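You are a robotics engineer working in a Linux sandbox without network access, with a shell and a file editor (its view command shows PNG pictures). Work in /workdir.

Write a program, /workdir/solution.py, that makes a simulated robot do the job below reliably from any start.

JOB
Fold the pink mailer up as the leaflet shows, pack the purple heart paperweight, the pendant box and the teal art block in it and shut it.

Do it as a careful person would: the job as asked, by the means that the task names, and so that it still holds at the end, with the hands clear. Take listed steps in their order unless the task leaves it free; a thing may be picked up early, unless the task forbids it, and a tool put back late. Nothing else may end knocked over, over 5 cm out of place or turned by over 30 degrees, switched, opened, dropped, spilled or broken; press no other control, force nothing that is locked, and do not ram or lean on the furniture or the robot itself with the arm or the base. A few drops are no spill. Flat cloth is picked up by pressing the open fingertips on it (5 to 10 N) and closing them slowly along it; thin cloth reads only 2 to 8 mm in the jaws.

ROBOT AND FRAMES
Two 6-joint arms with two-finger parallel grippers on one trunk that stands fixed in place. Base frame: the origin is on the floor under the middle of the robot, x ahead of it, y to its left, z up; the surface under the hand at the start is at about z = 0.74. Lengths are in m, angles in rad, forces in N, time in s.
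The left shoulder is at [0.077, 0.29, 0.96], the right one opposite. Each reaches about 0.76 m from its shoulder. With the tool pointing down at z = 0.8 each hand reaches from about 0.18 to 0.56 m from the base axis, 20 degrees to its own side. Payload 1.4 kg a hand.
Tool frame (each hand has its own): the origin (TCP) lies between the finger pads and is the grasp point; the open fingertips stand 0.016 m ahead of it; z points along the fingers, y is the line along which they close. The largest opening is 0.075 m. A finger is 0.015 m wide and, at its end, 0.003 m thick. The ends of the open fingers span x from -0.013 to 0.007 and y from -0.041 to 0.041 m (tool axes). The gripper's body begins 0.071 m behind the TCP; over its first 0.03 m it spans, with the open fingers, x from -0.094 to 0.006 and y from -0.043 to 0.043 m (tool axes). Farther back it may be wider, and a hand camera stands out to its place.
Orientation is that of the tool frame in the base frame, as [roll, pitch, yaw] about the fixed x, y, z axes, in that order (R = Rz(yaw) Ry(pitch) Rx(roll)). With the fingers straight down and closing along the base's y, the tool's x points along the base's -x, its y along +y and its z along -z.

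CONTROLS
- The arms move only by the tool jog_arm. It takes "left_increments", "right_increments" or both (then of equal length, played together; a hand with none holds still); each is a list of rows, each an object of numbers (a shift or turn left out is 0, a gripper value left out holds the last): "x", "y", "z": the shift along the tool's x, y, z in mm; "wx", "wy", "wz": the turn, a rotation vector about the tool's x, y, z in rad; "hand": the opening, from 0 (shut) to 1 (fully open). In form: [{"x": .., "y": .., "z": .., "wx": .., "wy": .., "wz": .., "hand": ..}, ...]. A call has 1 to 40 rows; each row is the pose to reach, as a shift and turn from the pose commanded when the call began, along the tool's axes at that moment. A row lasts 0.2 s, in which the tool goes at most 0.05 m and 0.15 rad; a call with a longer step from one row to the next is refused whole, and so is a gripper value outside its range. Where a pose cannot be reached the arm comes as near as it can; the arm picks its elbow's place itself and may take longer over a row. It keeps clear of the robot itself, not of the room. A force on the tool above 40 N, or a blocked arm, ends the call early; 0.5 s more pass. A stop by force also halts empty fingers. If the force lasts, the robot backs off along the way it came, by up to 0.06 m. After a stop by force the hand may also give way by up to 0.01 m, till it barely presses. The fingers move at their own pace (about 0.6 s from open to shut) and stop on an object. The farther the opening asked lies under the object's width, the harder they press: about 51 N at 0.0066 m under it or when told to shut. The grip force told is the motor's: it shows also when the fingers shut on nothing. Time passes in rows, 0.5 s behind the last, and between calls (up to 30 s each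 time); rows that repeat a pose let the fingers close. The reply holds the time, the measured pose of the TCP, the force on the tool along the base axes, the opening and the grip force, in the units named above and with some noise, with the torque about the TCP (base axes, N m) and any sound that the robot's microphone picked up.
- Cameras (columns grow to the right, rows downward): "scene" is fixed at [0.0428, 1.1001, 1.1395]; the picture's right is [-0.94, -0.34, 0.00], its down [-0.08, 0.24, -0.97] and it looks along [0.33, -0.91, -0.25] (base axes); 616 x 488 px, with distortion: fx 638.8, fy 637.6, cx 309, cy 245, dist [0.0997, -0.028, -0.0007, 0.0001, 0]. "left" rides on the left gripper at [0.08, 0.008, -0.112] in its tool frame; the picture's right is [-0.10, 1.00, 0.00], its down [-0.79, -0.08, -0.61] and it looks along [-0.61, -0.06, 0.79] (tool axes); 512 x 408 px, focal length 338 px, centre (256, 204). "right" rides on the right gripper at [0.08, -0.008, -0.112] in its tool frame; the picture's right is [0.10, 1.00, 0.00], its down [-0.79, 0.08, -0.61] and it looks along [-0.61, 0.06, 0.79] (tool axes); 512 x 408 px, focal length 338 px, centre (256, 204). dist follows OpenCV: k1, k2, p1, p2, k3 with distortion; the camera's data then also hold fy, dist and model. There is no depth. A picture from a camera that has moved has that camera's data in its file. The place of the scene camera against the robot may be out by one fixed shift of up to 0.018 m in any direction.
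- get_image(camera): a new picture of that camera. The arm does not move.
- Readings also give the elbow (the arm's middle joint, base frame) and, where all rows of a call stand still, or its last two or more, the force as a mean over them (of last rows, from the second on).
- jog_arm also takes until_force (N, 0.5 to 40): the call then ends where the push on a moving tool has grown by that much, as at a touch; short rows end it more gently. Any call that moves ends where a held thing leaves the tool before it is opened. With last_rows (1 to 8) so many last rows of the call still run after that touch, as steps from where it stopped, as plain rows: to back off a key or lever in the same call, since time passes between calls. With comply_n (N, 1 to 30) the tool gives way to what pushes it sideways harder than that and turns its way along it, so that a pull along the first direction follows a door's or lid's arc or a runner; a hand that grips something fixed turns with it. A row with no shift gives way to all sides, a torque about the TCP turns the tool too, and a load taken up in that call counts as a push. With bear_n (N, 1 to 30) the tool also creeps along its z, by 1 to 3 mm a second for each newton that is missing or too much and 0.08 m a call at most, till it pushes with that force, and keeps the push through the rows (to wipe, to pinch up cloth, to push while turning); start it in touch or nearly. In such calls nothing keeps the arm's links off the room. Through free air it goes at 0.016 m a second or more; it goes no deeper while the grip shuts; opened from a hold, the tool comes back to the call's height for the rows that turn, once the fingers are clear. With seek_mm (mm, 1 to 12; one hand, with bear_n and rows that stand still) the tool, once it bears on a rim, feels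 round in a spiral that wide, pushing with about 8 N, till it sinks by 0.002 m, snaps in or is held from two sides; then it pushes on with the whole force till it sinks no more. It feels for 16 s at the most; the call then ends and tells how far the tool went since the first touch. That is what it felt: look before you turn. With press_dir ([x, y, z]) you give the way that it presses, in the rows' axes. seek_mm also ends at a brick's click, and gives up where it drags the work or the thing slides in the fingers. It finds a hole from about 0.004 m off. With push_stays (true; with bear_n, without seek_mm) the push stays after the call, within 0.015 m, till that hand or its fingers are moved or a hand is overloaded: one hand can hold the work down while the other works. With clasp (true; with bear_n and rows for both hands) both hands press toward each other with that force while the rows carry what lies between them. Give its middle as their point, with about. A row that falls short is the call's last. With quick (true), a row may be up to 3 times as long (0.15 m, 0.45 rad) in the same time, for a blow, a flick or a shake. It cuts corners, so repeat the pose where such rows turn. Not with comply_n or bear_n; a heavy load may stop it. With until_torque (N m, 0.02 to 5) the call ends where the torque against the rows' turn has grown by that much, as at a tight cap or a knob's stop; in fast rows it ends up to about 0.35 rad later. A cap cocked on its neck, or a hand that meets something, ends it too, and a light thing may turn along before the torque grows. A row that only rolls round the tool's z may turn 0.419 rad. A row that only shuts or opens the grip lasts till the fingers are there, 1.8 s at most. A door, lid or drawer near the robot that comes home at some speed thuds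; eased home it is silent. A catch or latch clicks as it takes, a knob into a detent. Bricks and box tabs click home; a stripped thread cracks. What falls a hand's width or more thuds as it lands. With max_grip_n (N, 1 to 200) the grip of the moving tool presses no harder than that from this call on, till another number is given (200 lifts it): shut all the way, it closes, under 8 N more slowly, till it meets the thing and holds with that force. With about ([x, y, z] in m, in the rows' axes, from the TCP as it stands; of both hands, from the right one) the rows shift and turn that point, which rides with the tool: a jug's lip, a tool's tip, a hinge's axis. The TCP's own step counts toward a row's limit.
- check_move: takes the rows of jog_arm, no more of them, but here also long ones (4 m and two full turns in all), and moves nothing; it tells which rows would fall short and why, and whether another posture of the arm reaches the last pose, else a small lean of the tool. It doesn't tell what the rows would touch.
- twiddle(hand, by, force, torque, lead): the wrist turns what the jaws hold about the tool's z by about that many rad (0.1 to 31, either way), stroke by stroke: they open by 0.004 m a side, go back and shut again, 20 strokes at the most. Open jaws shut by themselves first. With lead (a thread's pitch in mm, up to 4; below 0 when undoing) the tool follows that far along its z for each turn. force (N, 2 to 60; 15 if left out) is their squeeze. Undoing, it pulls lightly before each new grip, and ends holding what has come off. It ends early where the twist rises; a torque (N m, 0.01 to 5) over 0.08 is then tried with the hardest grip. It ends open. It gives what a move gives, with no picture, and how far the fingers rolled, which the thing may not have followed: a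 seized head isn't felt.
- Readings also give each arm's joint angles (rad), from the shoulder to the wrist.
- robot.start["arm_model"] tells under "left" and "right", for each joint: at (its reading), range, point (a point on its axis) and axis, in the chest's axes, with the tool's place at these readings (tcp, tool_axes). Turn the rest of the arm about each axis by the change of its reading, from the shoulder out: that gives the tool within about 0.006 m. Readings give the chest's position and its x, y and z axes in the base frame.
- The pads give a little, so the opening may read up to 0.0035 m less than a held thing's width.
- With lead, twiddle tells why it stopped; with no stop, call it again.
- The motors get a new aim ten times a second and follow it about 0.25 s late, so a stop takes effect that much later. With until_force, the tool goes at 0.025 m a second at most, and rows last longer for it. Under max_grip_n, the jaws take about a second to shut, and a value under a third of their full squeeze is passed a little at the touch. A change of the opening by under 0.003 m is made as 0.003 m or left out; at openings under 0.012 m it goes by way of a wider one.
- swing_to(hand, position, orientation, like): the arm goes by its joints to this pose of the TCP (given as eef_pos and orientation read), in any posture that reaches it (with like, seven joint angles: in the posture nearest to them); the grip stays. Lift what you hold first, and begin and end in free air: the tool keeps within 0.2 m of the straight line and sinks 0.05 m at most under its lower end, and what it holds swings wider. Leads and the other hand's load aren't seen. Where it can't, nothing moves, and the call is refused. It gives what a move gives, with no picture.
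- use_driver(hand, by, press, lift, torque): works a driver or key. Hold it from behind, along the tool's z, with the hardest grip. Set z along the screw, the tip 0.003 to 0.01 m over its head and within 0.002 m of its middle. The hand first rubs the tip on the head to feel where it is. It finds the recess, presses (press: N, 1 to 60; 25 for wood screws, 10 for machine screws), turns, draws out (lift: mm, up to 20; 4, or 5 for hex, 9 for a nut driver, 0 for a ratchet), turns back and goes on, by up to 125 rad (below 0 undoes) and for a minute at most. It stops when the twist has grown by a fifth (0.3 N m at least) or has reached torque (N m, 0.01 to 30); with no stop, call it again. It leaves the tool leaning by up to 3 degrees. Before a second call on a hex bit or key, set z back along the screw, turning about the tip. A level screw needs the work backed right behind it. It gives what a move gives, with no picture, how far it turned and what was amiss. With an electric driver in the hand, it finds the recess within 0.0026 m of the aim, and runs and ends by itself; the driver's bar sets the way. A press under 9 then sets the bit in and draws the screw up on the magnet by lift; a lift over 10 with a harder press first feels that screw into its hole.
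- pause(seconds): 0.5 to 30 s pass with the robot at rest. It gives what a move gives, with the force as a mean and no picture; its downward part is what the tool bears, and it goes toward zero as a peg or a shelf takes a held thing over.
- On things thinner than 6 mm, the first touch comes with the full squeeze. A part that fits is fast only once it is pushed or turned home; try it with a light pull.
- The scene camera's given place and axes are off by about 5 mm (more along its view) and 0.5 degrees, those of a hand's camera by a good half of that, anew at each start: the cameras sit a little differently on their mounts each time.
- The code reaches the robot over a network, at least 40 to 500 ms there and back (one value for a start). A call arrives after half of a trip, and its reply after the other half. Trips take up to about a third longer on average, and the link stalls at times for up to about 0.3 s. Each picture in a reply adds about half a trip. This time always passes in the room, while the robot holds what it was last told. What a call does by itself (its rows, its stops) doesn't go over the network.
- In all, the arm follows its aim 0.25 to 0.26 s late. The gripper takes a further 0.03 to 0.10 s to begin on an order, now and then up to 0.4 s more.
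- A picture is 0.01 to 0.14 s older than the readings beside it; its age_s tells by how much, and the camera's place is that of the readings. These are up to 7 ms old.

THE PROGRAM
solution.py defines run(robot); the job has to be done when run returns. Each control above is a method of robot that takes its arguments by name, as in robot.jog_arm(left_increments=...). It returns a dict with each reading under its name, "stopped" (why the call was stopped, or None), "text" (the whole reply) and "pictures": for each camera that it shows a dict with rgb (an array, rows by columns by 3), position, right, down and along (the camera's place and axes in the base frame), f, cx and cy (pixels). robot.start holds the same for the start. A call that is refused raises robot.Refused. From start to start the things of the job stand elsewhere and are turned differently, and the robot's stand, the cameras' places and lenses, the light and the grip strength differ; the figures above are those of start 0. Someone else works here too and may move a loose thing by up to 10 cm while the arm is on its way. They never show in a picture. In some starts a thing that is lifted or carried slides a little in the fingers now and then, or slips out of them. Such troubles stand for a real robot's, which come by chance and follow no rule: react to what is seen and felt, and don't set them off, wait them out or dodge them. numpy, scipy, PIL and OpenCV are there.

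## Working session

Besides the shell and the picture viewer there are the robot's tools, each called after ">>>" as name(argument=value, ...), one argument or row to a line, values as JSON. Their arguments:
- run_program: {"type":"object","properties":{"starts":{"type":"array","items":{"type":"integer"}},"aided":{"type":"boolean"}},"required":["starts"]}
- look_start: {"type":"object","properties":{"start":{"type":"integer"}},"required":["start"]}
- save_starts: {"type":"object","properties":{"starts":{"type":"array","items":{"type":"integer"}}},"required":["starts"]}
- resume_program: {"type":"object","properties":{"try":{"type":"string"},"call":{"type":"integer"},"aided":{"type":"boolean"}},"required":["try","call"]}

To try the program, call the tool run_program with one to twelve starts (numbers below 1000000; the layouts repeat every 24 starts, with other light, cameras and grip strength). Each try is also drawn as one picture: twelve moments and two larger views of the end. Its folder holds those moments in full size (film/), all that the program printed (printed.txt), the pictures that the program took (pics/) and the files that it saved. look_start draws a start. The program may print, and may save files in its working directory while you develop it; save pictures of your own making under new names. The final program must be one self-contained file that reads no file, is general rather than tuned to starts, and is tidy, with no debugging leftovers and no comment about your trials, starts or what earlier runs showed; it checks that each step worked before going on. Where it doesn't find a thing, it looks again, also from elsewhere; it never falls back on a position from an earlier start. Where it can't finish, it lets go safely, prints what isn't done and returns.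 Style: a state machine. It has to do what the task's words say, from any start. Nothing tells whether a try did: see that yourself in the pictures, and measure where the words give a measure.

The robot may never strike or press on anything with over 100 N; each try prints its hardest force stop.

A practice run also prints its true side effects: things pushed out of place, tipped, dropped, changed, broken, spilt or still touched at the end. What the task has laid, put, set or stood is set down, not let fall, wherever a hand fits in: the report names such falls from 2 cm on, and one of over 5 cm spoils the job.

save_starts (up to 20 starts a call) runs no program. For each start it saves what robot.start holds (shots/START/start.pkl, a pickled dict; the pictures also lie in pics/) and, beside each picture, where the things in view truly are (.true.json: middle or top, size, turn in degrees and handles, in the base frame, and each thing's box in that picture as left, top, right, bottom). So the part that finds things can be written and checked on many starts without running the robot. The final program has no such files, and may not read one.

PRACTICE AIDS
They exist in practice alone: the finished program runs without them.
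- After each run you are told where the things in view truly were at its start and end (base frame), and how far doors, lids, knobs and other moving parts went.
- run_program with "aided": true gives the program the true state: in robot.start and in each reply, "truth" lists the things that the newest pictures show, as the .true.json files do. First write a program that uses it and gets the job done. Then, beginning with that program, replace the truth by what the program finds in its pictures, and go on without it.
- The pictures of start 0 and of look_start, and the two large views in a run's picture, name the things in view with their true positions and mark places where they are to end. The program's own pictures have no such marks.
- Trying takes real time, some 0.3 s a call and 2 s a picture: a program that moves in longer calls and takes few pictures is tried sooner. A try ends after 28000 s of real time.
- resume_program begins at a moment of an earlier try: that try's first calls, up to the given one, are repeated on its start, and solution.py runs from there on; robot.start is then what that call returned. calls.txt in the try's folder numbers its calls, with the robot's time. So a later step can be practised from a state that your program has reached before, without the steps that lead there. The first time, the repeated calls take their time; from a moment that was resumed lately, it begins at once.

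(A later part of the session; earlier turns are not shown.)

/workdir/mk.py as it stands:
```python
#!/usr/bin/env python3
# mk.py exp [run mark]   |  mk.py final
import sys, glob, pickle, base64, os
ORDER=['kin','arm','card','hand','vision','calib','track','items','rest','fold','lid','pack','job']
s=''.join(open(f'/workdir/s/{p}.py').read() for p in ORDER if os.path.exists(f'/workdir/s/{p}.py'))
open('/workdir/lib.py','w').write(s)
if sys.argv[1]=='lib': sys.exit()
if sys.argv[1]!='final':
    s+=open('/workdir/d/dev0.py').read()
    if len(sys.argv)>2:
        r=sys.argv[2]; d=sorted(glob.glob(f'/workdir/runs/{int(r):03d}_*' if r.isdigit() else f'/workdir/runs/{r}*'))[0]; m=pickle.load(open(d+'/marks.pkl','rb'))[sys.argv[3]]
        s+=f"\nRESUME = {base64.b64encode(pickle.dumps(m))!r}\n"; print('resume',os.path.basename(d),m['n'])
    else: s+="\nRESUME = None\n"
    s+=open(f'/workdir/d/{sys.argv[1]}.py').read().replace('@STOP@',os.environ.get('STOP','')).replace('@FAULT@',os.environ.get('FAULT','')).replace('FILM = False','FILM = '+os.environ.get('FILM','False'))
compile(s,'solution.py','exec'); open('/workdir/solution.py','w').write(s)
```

```bash
cd /workdir && cat s/pack.py
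```

```text
CAMERA = mm(88, 0, -116)
# From where a hand looks over the table: ahead, to its own side, the bearing of its camera and its lean.
OUTLOOKS = ((.27, .22, 0, 0), (.42, .17, 0, 14), (.3, .33, 20, 4), (.27, .05, 0, 0))
OVER_WALLS = .083
Move = namedtuple('Move', 'hand grasp goal strain', defaults=(0,))


def gripper_balls(T, gap):
    """The middles and radii of balls that stand for the gripper at T, with its camera and wrist."""
    pairs = (0, 2.5 + gap * 500, 11, 6), (-15, 10.5 + gap * 500, -15, 20), (-25, 52, -55, 28), (-70, 52, -60, 26)
    balls = mm(*[(x, sign * y, z, r) for x, y, z, r in pairs for sign in (1, -1)], (40, 0, -112, 10), (*CAMERA * 1000, 22), (-44, 0, -120, 35), (-44, 0, -175, 38))
    return apply(T, balls[:, :3]), balls[:, 3]


def paint(image, points):
    """Mark the hull of these points on the table's grid."""
    cells = np.round((np.asarray(points)[:, :2] - GRID[0, 0, :2]) / CELL).astype('i4')
    cv2.fillConvexPoly(image, cv2.convexHull(cells), 1)


def room_beside(marked):
    """How far each cell of the table's grid is from the marked ones."""
    return cv2.distanceTransform((marked == 0).astype('u1'), cv2.DIST_L2, 5) * CELL


def look_up(image, points):
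    return sample(image, (points - GRID[0, 0, :2]) / CELL, 1.)


def thinned(points, apart):
    """The points without those that lie too near an earlier one."""
    kept = []
    while len(points):
        kept.append(points[0])
        points = points[np.linalg.norm(points - points[0], axis=1) > apart]
    return kept


def hovering(T):
    return shift(.07 * UP) @ drawn_back(T, .07)


def way_round(mailer, first, last):
    """Poses of a thing on its way from one pose to another, past the side of the mailer's upright lid and over its walls."""
    def outside(T):
        x, y, _ = T[:3, 3]
        wide = np.copysign(max(abs(x), .225), x)
        return [(x, y, .03), (wide, y, .04), (wide, min(y, -.035), OVER_WALLS)] if y > .03 or abs(x) > .2 else [(x, y, OVER_WALLS)]

    first, last = (inv(mailer.frame) @ T for T in (first, last))
    if first[0, 3] * last[0, 3] > 0 and min(abs(first[0, 3]), abs(last[0, 3])) > .11:
        points = outside(first)[:2] + outside(last)[:2][::-1]
    else:
        points = outside(first) + ([(last[0, 3], -.035, OVER_WALLS)] if abs(last[0, 3]) < HALF_X else outside(last)[::-1])
    return [mailer.frame @ pose(blend(first, last, min(k / 2, 1))[:3, :3], point) for k, point in enumerate(points)]


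class Packer:
    """Finds the things to be packed, moves them out of the way of the folding, and puts them into the mailer."""

    def __init__(self, rig, mailer, items):
        self.rig, self.mailer, self.items = rig, mailer, items
        self.hands = [Hand(rig, side, ROOM) for side in SIDES]
        self.table = np.zeros(GRID.shape[:2], 'f4')
        self.beyond = None  # how far each cell is from the bare table

    def lost(self):
        return [item for item in self.items if item.frame is None]

    def search(self):
        """Look into the mailer and then over the whole table for the things, and note where the table is bare."""
        views = []
        for hand in self.hands * self.mailer.is_box:
            hand.swing(self.mailer.frame @ hand_pose(mm(hand.sign * 100, -25, 195), lean(-hand.sign * X, 3), -hand.sign * Y), .03)
            views.append(hand.look())
            hand.rest()
            if all([item.find(views[-1:], self.mailer, .45) for item in self.lost()]):
                return
        for hand in self.hands:
            hand.park()
        for hand in self.hands:
            for ahead, aside, turn, tilt in OUTLOOKS:
                heading = rot(-hand.sign * turn * DEG * UP) @ X
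                hand.swing(hand_pose([ahead, -hand.sign * aside, TABLE + .24], lean(heading, tilt), np.cross(UP, heading)), .03)
                views.append(hand.look())
            hand.park()
        self.table += sum(view.from_above((view.blue - .5) * (view.free() & ~view.pink)) for view in views)
        self.map_table()
        for item in self.items:
            if not item.packed:
                item.find(views, self.mailer, .4)
        for item in self.lost():
            if not item.find(views, self.mailer, .4, on_edge=True):
                item.find(views, self.mailer, .25)

    def map_table(self):
        for frame, slab in zip(self.mailer.poses(), SLABS):
            paint(self.table, apply(frame, slab))
        self.beyond = room_beside(cv2.morphologyEx((self.table > 0).astype('u1'), cv2.MORPH_CLOSE, (ring(0, .06) > 0).astype('u1')))

    def overhang(self, T):
        """How far the gripper at T stands out to where other things may be: off the bare table, but for the rim of the bench to the left."""
        x, y, _ = gripper_balls(T, FULL_GAP)[0].T
        return look_up(self.beyond, np.c_[np.maximum(x, .34), y - np.clip(y - .15, 0, .06)]).max()

    def work_room(self):
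        """How far each cell of the table is from where the mailer and the hands will sweep."""
        swept = np.zeros(self.table.shape, 'u1')
        if self.mailer.is_box:
            paint(swept, apply(self.mailer.frame, prism(rectangle(135, 70, 10), 0)))
            return room_beside(swept)
        for share in np.linspace(0, 1, 16):
            for slab in SLABS:
                paint(swept, apply(on_table(*(self.mailer.place + share * self.mailer.astray)), slab))
        paint(swept, apply(on_table(*WORK_PLACE), prism(rectangle(290, 45, -10), 0)))
        return room_beside(swept)

    def in_the_way(self, item):
        room = look_up(self.work_room(), item.frame[None, :2, 3])[0]
        return room < (.048 if self.mailer.angles['front'] < 30 else .032)

    def clearance(self, item, poses, mailer, gap=FULL_GAP):
        """How far the gripper at these poses stays from the mailer and the other things."""
        solids = [(frame, slab, THICK) for frame, slab in zip(mailer.poses(), SLABS)]
        solids += [(other.frame, np.vstack(other.parts), Item.HEIGHT) for other in self.items if other is not item and other.frame is not None]
        middles, radii = map(np.concatenate, zip(*[gripper_balls(T, gap) for T in poses]))
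        least = np.inf
        for frame, corners, height in solids:
            outline = cv2.convexHull(corners[:, :2].astype('f4'))
            for (x, y, z), radius in zip(apply(inv(frame), middles), radii):
                least = min(least, np.hypot(min(cv2.pointPolygonTest(outline, (x, y), True), 0), max(z - height, -z, 0)) - radius)
        return least

    def strain(self, hand, item, T, mailer, gap=FULL_GAP):
        """How awkward this pose is for the hand that deals with the thing: 0 at best, infinite if it cannot be taken."""
        shoulder = hand.arm.chain.point[0]
        if abs(wrapped(bearing(np.cross(T[:3, 1], UP)) - bearing(T[:3, 3] - shoulder))) > 85 * DEG or np.linalg.norm(apply(T, CAMERA) - shoulder) > .6:
            return np.inf
        if self.overhang(T) > .005 or mailer.angles['front'] > 20 and hand.sign * T[1, 3] > .08:  # the arm would reach across the lid
            return np.inf
        q, short = hand.arm.solve(T, hand.arm.chain.at)
        ahead = min(apply(hand.arm.chain.fk(q), np.array([CAMERA, TIP]))[:, 0] - [.184, .232])  # of the robot's own body
        margin = np.abs(q[:, None] - hand.arm.chain.range).min() / DEG
        clearance = self.clearance(item, [T], mailer, gap)
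        if short > .001 or margin < 6 or clearance < -.005 or ahead < 0:
            return np.inf
        return max(0, 1 - margin / 30) + max(0, 1 - clearance / .015) + max(0, 1.5 - ahead / .02) + abs(np.arccos(-T[2, 2]) / DEG - 24) / 40

    def visit_strain(self, hand, item, T, mailer, gap=FULL_GAP, onward=()):
        """The same, with the way that the hand takes from its parking place to the pose, and onward."""
        strain = self.strain(hand, item, T, mailer, gap)
        if strain == np.inf or hand.arm.solve(hovering(T), hand.arm.chain.at)[1] > .003:
            return np.inf
        way = [drawn_back(T, .035), drawn_back(T, .07)] + [blend(hovering(T), park_pose(hand.sign), share) for share in (0, .15, .3, .5)]
        clearance = self.clearance(item, way + list(onward), mailer, gap)
        return strain + max(0, 1 - clearance / .025) if clearance > -.002 else np.inf

    def picking_strain(self, hand, item, frame, grasp, mailer, onward=()):
        return self.visit_strain(hand, item, frame @ grasp.pose, mailer, FULL_GAP, onward) + item.tried.count((hand, grasp.tilt))

    def packing_move(self, item, frame=None):
        """The best move that takes the thing from where it lies, or from this pose, to its slot in the mailer; or None."""
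        frame = item.frame if frame is None else frame
        slot, moves, hand = item.slot, [], self.hands[int(frame[1, 3] < 0)]
        box = self.mailer if self.mailer.is_box else Mailer(WORK_PLACE, OPEN_BOX)
        for grasp in item.grasps([slot.tilt]):
            if grasp.width == item.size.max():
                off_centre = apply(grasp.pose, TIP) @ grasp.heading
                goal = box.frame @ pose(rot(UP * (90 * DEG - bearing(grasp.heading))), mm(slot.x, slot.y, 3) - off_centre / 2 * Y)
                way = way_round(box, frame, goal)[:-1]
                onward = [blend(A, B, share) @ grasp.pose for A, B in zip(way, way[1:]) for share in (0, .25, .5, .75)]
                moves.append(Move(hand, grasp, goal, self.picking_strain(hand, item, frame, grasp, box, onward)))
        move = min(moves, key=lambda move: move.strain)
        return move if move.strain < np.inf else None

    def bare_spots(self, item):
        """Places on the table where the thing is out of the way, and how much room each has to spare."""
        others = np.zeros(self.table.shape, 'u1')
        for other in self.items:
            if other is not item and other.frame is not None and not other.packed:
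                paint(others, other.corners)
        room = np.min([self.work_room() - .056, room_beside(self.beyond) - .042, room_beside(others) - .056], 0)[::2, ::2]
        return GRID[::2, ::2][room > 0], room[room > 0]

    def clearing_move(self, item):
        """A move that takes the thing to a bare spot, if possible to one from which it can be packed, or None."""
        def handiest(hand, tilt):
            holds = [(self.picking_strain(hand, item, item.frame, grasp, self.mailer), hand, grasp) for grasp in item.grasps([tilt])]
            return min(holds, key=lambda hold: hold[0])

        spots, room = self.bare_spots(item)
        second_best = []
        for strain, hand, grasp in sorted((handiest(hand, tilt) for hand in self.hands for tilt in (24, 12, 45, 0, 52)), key=lambda hold: hold[0]):
            shoulder = hand.arm.chain.point[0]
            away = np.linalg.norm((spots - shoulder)[:, :2], axis=1)
            order = np.argsort(np.abs(away - (.52 if item.slot.tilt > 30 else .36)) + .3 * np.abs(spots[:, 1] - item.frame[1, 3]) - 3 * np.minimum(room, .012))
            for spot, turn in product(thinned(spots[order], .02)[:25] if strain < np.inf else [], (0, 25, -25, 50, -50)):
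                goal = on_table(*spot[:2], bearing(spot - shoulder) + turn * DEG - bearing(grasp.heading))
                half_way = shift(.06 * UP) @ blend(item.frame, goal, .5) @ grasp.pose
                if self.visit_strain(hand, item, goal @ grasp.pose, self.mailer) < 1.8 and self.strain(hand, item, half_way, Mailer(self.mailer.place)) < np.inf:
                    later = self.packing_move(item, goal)
                    if later and later.strain < 1.4:
                        return Move(hand, grasp, goal)
                    if later or np.linalg.norm(spot - item.frame[:3, 3]) > .04:
                        second_best.append(Move(hand, grasp, goal, strain + (later.strain if later else 9)))
        return min(second_best, key=lambda move: move.strain, default=None)

    def reach_for(self, item, plan):
        """Bring a hand up to the thing and tell the move, if there is one. Plan anew while it is not where it was thought to be."""
        for _ in range(3):
            move, expected = plan(item), item.frame
            if move is None:
                return None
            item.tried.append((move.hand, move.grasp.tilt))
            for hand in self.hands:
                hand.park()
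            move.hand.swing(hovering(expected @ move.grasp.pose))
            move.hand.go(drawn_back(expected @ move.grasp.pose, .07), gap=FULL_GAP)
            if not item.find([move.hand.look()], self.mailer, .35):
                item.frame = None
                raise Failure(f'the {item.name} is not where it was')
            if np.linalg.norm(item.frame[:3, 3] - expected[:3, 3]) < .015:
                turns = [abs(wrapped(bearing(item.frame[:3, :3] @ grasp.heading) - bearing(expected[:3, :3] @ move.grasp.heading))) if
                         grasp.width == move.grasp.width else np.inf for grasp in item.grasps([move.grasp.tilt])]
                grasp = list(item.grasps([move.grasp.tilt]))[np.argmin(turns)]
                if min(turns) < 15 * DEG:
                    return Move(move.hand, grasp, move.goal @ pose(rot(UP * (bearing(move.grasp.heading) - bearing(grasp.heading)))))
            item.tried.pop()
            move.hand.rise(.07)
        raise Failure(f'the {item.name} does not stay in its place')

    def pick(self, item, move):
        """Take hold of the thing. A touch on the table tells how far along the camera's line of sight it really lies."""
        hand, grasp = move.hand, move.grasp
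        T, sight = item.frame @ grasp.pose, apply(hand.goal, CAMERA) - item.frame[:3, 3]
        hand.go(drawn_back(T, .04), T, speed=.08)
        if not item.still_there(hand.look()):
            item.frame = None
            self.release(hand, FULL_GAP)
            raise Failure(f'the {item.name} is not between the fingers')
        hand.follow([shift(-.003 * UP) @ T] * 5, pushes=np.outer([.3, .7, 1, 1, 1], -6 * UP))
        height = np.clip(hand.where()[2] - TABLE - .004 * np.sin(grasp.tilt * DEG), -.008, .008)
        T = shift(sight * height / sight[2]) @ T
        hand.follow([shift((height + .003) * UP) @ hand.goal] * 2 + [T] * 3)
        hand.grip(0, 45)
        item.frame = None
        if abs(hand.arm.gap - grasp.width) > .006:
            self.release(hand, FULL_GAP)
            raise Failure(f'the fingers did not close on the {item.name}')
        return T

    def carry(self, item, move, way, slide=0.):
        """Pick the thing up, take it through the poses of the way and set it down at the move's goal."""
        hand, grasp, start = move.hand, move.grasp, self.pick(item, move)
        way = [shift(.024 * UP) @ start] + [T @ grasp.pose for T in way]
        T = move.goal @ grasp.pose
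        try:
            hand.go(*way, speed=.12)
            hand.go(shift(.022 * UP) @ T, speed=.08)
        except Slipped:
            item.tried.pop()
            raise
        except Failure:
            passed = np.argmin([np.linalg.norm((P - hand.goal)[:3, 3]) for P in way])
            with suppress(Failure):
                hand.go(*way[max(passed - 1, 0)::-1], speed=.1)
            self.set_down(hand, shift((start - hand.goal)[2, 3] * UP) @ hand.goal, FULL_GAP)
            raise
        self.set_down(hand, T, grasp.width + .007, slide)
        item.tried.clear()
        item.frame = move.goal
        hand.grip(FULL_GAP)
        if not item.find([hand.look()], self.mailer, .3):
            item.frame = None

    def set_down(self, hand, T, gap, slide=0.):
        """Lower the thing in the hand to T, or short of it if it lands on something there; slide it ahead and let go of it."""
        ahead = np.cross(T[:3, 1], UP)
        for _ in range(3):
            with suppress(Failure):
                hand.follow(hand.line(shift(.002 * UP) @ T, speed=.025), until_force=12)
            if (hand.goal - T)[2, 3] < .013:
                break
            T = shift(-.005 * ahead) @ T
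            hand.go(shift(.024 * UP) @ T, speed=.04)
        with suppress(Failure):
            hand.follow(hand.line(*[shift(z * UP + slide * ahead) @ T for z in (.002, -.002)], speed=.025), until_force=12)
        self.release(hand, gap)

    def release(self, hand, gap):
        hand.grip(gap)
        if hand.arm.gap < gap - .0015:  # the fingers are wedged between walls
            hand.grip(hand.arm.gap - .003)
        hand.go(drawn_back(hand.goal, .03), speed=.06)
        hand.go(drawn_back(hand.goal, .08))

    def stroke(self, item, start, end, press=0.):
        """Draw the shut fingers of the nearer hand from one point to another, turned so that the hand keeps clear of the rest."""
        def poses(heading, tilt):
            return [hand_pose(point, lean(heading, tilt), np.cross(UP, heading)) for point in (start, end)]

        hand = self.hands[int(start[1] < 0)]
        if self.mailer.is_box and on_floor(start, self.mailer):
            first, last = poses(self.mailer.frame[:3, 1], np.interp(max(apply(inv(self.mailer.frame), np.array([start, end]))[:, 1]), [0, .03], [25, 45]))
        else:
            ways = [poses(rot(turn * DEG * UP) @ X, tilt) for turn in range(-90, 91, 15) for tilt in (8, 22, 35, 44, 52)]
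            strains = [sum(self.visit_strain(hand, item, T, self.mailer, 0.) for T in way) for way in ways]
            if min(strains) == np.inf:
                raise Failure(f'no hand can get at the {item.name}')
            first, last = ways[np.argmin(strains)]
        item.frame, item.packed, item.on_edge = None, False, False
        for other in self.hands:
            other.park()
        hand.swing(hovering(first))
        hand.go(shift(.02 * UP) @ drawn_back(first, .04), shift(.006 * UP) @ first, gap=0)
        hand.follow([first] * 3, pushes=np.outer([0, .5, 1], -press * UP))
        hand.follow(hand.line(last, last, last, speed=.04), pushes=press * (.6 * unit(end - start) - UP))
        hand.go(shift(.02 * UP) @ drawn_back(last, .04), hovering(last))
        hand.park()

    def way_to_room(self, item):
        """The direction from the thing to the nearest bare spot that is well within reach."""
        middle = item.frame[:3, 3]
        spots = [self.mailer.frame[:3, 3]] if item.packed else [spot for spot in self.bare_spots(item)[0] if np.linalg.norm(spot - middle) > .04]
        if not spots:
            raise Failure(f'no room for the {item.name}')
        return unit(min(spots, key=lambda spot: np.linalg.norm(spot - middle) + 2 * abs(spot[0] - .42)) - middle)

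    def lay_flat(self, item):
        """Tip a thing that stands on its edge over, towards the side where there is room."""
        top, across = item.frame[:3, 3] + .026 * UP, item.frame[:3, 1] * np.copysign(1, item.frame[:3, 1] @ self.way_to_room(item))
        self.stroke(item, top - .04 * across, top + .025 * across)

    def slide(self, item, by):
        """Slide a thing that cannot be gripped where it lies, with the fingertips on its top."""
        top = item.frame[:3, 3] + Item.HEIGHT * UP
        self.stroke(item, top, top + by, 5)

    def set_aside(self, item):
        move = self.reach_for(item, self.clearing_move)
        if move is None:
            return self.slide(item, .06 * self.way_to_room(item))
        way = way_round(self.mailer, item.frame, move.goal) if self.mailer.angles['front'] > 20 else []
        self.carry(item, move, way + [shift(.024 * UP) @ move.goal])
        move.hand.rise(.06)
        move.hand.park()

    def pack(self, item):
        move = len(item.tried) < 2 and self.reach_for(item, self.packing_move)
        if not move:
            return self.set_aside(item)
        inward = self.mailer.frame[:3, :3] @ mm(0, np.clip(item.slot.y, -17, 10) - item.slot.y, 73)
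        self.carry(item, move, way_round(self.mailer, item.frame, move.goal) + [shift(inward) @ move.goal], item.slot.slide / 1000)
```

```bash
cd /workdir && ./py mk.py j1 && cat s/job.py && cat d/j1.py
```

```text
# What a state does, how to tell that it is done, which parts of the mailer it may bend and to which angles it should bring them.
State = namedtuple('State', 'name act done parts hoped tries', defaults=(None, (), {}, 4))
EARS = ('back earL', 'back earR', 'front earL', 'front earR')


class Job:
    """The state machine. After each state both cameras inspect the work, and what they show decides the next state."""

    def __init__(self, robot):
        self.rig, self.mailer, self.items = Rig(robot), Mailer(WORK_PLACE), make_items()
        self.folder, self.packer = Closer(self.rig, self.mailer), Packer(self.rig, self.mailer, self.items)
        self.hands = self.folder.right, self.folder.left
        self.tries, self.clicks_before, self.calibrated, self.failed = Counter(), Counter(), False, False
        self.plan = self.make_plan()

    def make_plan(self):
        """The steps of the leaflet that are still to do, in their order."""
        folder, left, right = self.folder, self.folder.left, self.folder.right

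        def past(crease, angle):
            return lambda: self.mailer.angles[crease] > angle

        def ear(hand, wall):
            name = f'{wall} ear{hand.tag}'
            return State(f'fold the {hand.side} {wall} ear in', lambda: folder.ear(hand, wall), past(name, 72), ('tipped', 'back', 'front') + EARS, {name: 90})

        def side_wall(hand, parts):
            return State(f'roll the {hand.side} side wall over', lambda: self.lock_side(hand), lambda: self.is_locked(hand), parts, rolled(hand.tag))

        def pack(item):
            return State(f'pack the {item.name}', lambda: self.packer.pack(item), lambda: item.packed, tries=14)

        def wing(hand):
            name = 'wing' + hand.tag
            return State(f'fold the {hand.side} wing in', lambda: folder.wing(hand), past(name, 83), ('lid', 'wingR', 'wingL'), {name: 99})

        return [State('stand the front wall up', folder.front_wall, past('front', 74), ('front',), {'front': 86}),
                State('fold the left back ear in', folder.handle, past('back earL', 74), ('back earL', 'back', 'front'), {'back earL': 100}),
                State('stand the back wall up', folder.raise_back_wall, past('back', 32), ('tipped', 'back earL', 'front'), {'back': 42}),
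                ear(right, 'back'), ear(right, 'front'), ear(left, 'front'),
                side_wall(right, ('tipped', 'back', 'sideR', 'front') + EARS), side_wall(left, ('sideL', 'front earL', 'back earL')),
                *map(pack, self.items), wing(right), wing(left),
                State('fold the tuck flap', folder.crease_tuck, past('tuck', 45), ('lid', 'wingR', 'wingL'), {'tuck': 65}),
                State('tuck the lid in', folder.shut, past('lid', 66), ('lid', 'wingR', 'wingL'), {'lid': 88, 'tuck': 90}),
                State('press the lid home', folder.press_lid, self.is_shut, ('lid',), {'lid': 90, 'tuck': 90})]

    def calibrate(self):
        self.mailer.place = Survey(self.rig).run()
        self.calibrated = True

    def lock_side(self, hand):
        if not self.mailer.is_rolled(hand.tag):
            self.clicks_before[hand.tag] = self.rig.clicks
        self.folder.side_wall(hand, self.clicks_before[hand.tag])

    def is_locked(self, hand):
        """A rolled wall is locked once its tab has been heard to click."""
        return self.mailer.is_rolled(hand.tag) and self.rig.clicks > self.clicks_before[hand.tag]

    def is_shut(self):
        return self.folder.lid_is_home and self.mailer.angles['lid'] > 82 and self.mailer.angles['tuck'] > 70

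    def remedies(self):
        """The states that put right what would hinder the next step of the plan, the most urgent first."""
        mailer, packer = self.mailer, self.packer
        if not self.calibrated:
            yield State('find the mailer', self.calibrate, tries=3)
        if mailer.tipped > 10:
            yield State('set the mailer level', self.folder.set_level, None, ('tipped', 'back', 'front', 'sideR') + EARS, tries=5)
        if packer.lost() or packer.beyond is None:
            yield State('find the things to pack', packer.search, tries=24)
        for item in self.items:
            if item.on_edge:
                yield State(f'lay the {item.name} flat', partial(packer.lay_flat, item), tries=6)
            name = f'move the {item.name} out of the way'
            if not mailer.is_box and (packer.in_the_way(item) or not self.tries[name] and not packer.packing_move(item)):
                yield State(name, partial(packer.set_aside, item), tries=12)
            name = f'slide the {item.name} clear of the walls'
            if item.crowding.any() and self.tries[name] < 3:
                yield State(name, partial(packer.slide, item, mailer.frame[:3, :3] @ item.crowding))
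        name = 'slide the mailer to the work place'
        astray = np.array([np.linalg.norm(mailer.astray[:2]), abs(mailer.astray[2])])
        if mailer.angles['front'] < 30 and (astray > [.014, 5 * DEG]).any():
            yield State(name, partial(drag, self.rig, mailer), tries=12)
        astray *= 1 + self.tries[self.plan[0].name] * self.failed  # a step that has failed gets a more exact place
        if mailer.angles['front'] > 60 and mailer.angles['lid'] < 12 and (astray > [.025, 9 * DEG]).any() and self.tries[name] < 12:
            yield State(name, self.folder.carry_home, None, self.plan[0].parts, tries=12)

    def next_state(self):
        """Whatever has to be put right first, else the next step of the plan; None when all is done."""
        while self.plan and self.plan[0].done():
            self.plan.pop(0)
        return next(self.remedies(), self.plan[0]) if self.plan else None

    def withdraw(self):
        """Let go of whatever the hands hold, the one that holds the mailer last, and take them clear of the work."""
        for hand in sorted(self.hands, key=lambda hand: hand.side not in self.rig.at_work):
            with suppress(Failure):
                hand.free()
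        for hand in self.hands:
            with suppress(Failure):
                hand.rise(max(.22 - hand.where()[2], 0))
            with suppress(Failure):
                hand.park()

    def inspect(self, state):
        """Look at the work from both sides, and note where the mailer, its flaps and the things are."""
        for hand in self.hands:
            try:
                hand.rest()
            except Failure:
                self.withdraw()
                for hand in self.hands:
                    hand.swing(inv(self.mailer.frame) @ rest_pose(hand.sign))
        views = [hand.look() for hand in self.hands]
        vars(self.mailer).update(vars(track(views, self.mailer, state.parts, state.hoped)))
        for item in self.items:
            if not item.packed:
                item.find(views, self.mailer, .62)

    def step(self, state):
        self.tries[state.name] += 1
        self.failed = False
        try:
            state.act()
        except Failure as failure:
            self.failed = True
            print(f'Trying to {state.name}: {failure}')
            self.withdraw()
        if self.calibrated:
            self.inspect(state)

    def run(self):
        try:
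            while state := self.next_state():
                if self.tries[state.name] >= state.tries:
                    raise Failure(f'could not {state.name}')
                self.step(state)
            print('The mailer is folded, packed and shut.')
        except Failure as failure:
            self.withdraw()
            print(f'Stopped: {failure}. Not done:', '; '.join(state.name for state in self.plan))


def run(robot):
    Job(robot).run()

import zlib, time, traceback
STOP = '@STOP@'
FILM = False
def snapshot(J):
    return dict(place=J.mailer.place, angles=J.mailer.angles, tipped=J.mailer.tipped, items=[(i.frame, i.packed) for i in J.items], table=zlib.compress((J.packer.table > 0).tobytes()),
                tries=dict(J.tries), clicks_before=J.clicks_before, calibrated=J.calibrated, left=len(J.plan), done=len(J.make_plan()) - len(J.plan))
def load_job(J, st):
    J.mailer.place = np.array(st['place']); J.mailer.angles |= st['angles']; J.mailer.tipped = st.get('tipped', 0)
    if 'items' not in st:
        J.calibrated = True; J.rig.clicks = 2; return
    for i, (f, p) in zip(J.items, st['items']): i.frame, i.packed = f, p
    J.packer.table = np.frombuffer(zlib.decompress(st['table']), bool).reshape(J.packer.table.shape).astype('f4')
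    if J.packer.table.any(): J.packer.map_table()
    J.tries = Counter(st['tries']); J.clicks_before = st.get("clicks_before", Counter()); J.calibrated = st['calibrated']; J.plan = J.plan[st.get('done', 15 - st['left']):]
class Done(Exception): pass
def short(n):
    for a, b in (('the ', ''), ('purple heart paperweight', 'heart'), (' art block', ''), (' box', ''), (' out of way', ''), (' to work place', ''), (' wall', ''), ('fold ', ''), ('stand ', ''), (' up', ''), (' in', ''), (' over', '')): n = n.replace(a, b)
    return n.replace(' ', '_')
_run = Survey.run
def _srun(self):
    try: return _run(self)
    finally: self.rig.robot.note('survey', len(self.sightings), np.round(getattr(self, 'misfits', []), 0), [np.round(self.rig[s].error / Arm.SPREAD, 1) for s in SIDES])
Survey.run = _srun
_pick = Packer.pick
def _dpick(self, item, move):
    T0 = item.frame @ move.grasp.pose; T = _pick(self, item, move); LOGS[-1].note('HELD', item.name[:4], 'tilt', move.grasp.tilt, 'corr', np.round((T - T0)[:3, 3] * 1e3, 1)); return T
Packer.pick = _dpick
_sd = Packer.set_down
def _dsd(self, hand, T, gap, slide=0.):
    _sd(self, hand, T, gap, slide); L = LOGS[-1]
    if self.mailer.is_box and L.M:
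        L.note('HELD placed', {k: np.round(apply(inv(on_table(L.M[0], L.M[1], L.M[2] * DEG)), np.array(L.shown[k][:3]) / 1e3) * 1e3).astype(int).tolist() + [L.shown[k][4]] for k in ('purp', 'pend', 'teal') if k in L.shown and abs(L.shown[k][1] / 1e3 - L.M[1]) < .09})
Packer.set_down = _dsd
FAULT = '@FAULT@'
if 'seat' in FAULT:
    _seat = Folder.seat; _once = set()
    def _fseat(self, hand, clicks):
        if hand.tag in _once: return _seat(self, hand, clicks)
        _once.add(hand.tag); self.squeeze(hand); hand.free()
    Folder.seat = _fseat
LOGS = []
def run(robot):
    if RESUME: rig, st = restore(robot); L = rig.robot
    else: L = Log(robot)
    LOGS.append(L); J = Job(L)
    if RESUME: J.rig.arms.update(rig.arms); J.rig.clicks = rig.clicks; J.folder.__init__(J.rig, J.mailer); J.packer.__init__(J.rig, J.mailer, J.items); J.plan = J.make_plan(); J.hands = J.folder.right, J.folder.left; load_job(J, st)
    L.rig = J.rig; L.mailer = J.mailer; seq = []
    if FILM: L.film = lambda sides, w: ['scene'] if not w.endswith('.rest.go') else []
    def step(state):
        name = short(state.name); tag = name + str(J.tries[state.name] + 1)
        mark(J.rig, tag, **snapshot(J))
        if STOP and re.search(STOP, tag): raise Done
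        seq.append(name); t0 = time.process_time(); Job.step(J, state); m = J.mailer
        L.note('BELIEF', np.round(m.place / [.001, .001, DEG]), ' '.join(f'{k}={v:.0f}' for k, v in m.angles.items() if abs(v) > 3 and abs(v - 90) > 3), f'tip={m.tipped:.0f}',
               [None if i.frame is None else np.round(place_of(i.frame) / [.001, .001, DEG]).astype(int).tolist() + ['P'] * i.packed for i in J.items], f'cpu {time.process_time() - t0:.0f}')
    J.step = step
    try: J.run()
    except Done: pass
    except Exception: print(traceback.format_exc()[-900:])
    finally:
        mark(J.rig, 'end', **snapshot(J)); L.lines.append('SEQ ' + ' '.join(seq)); L.save()
import re
```

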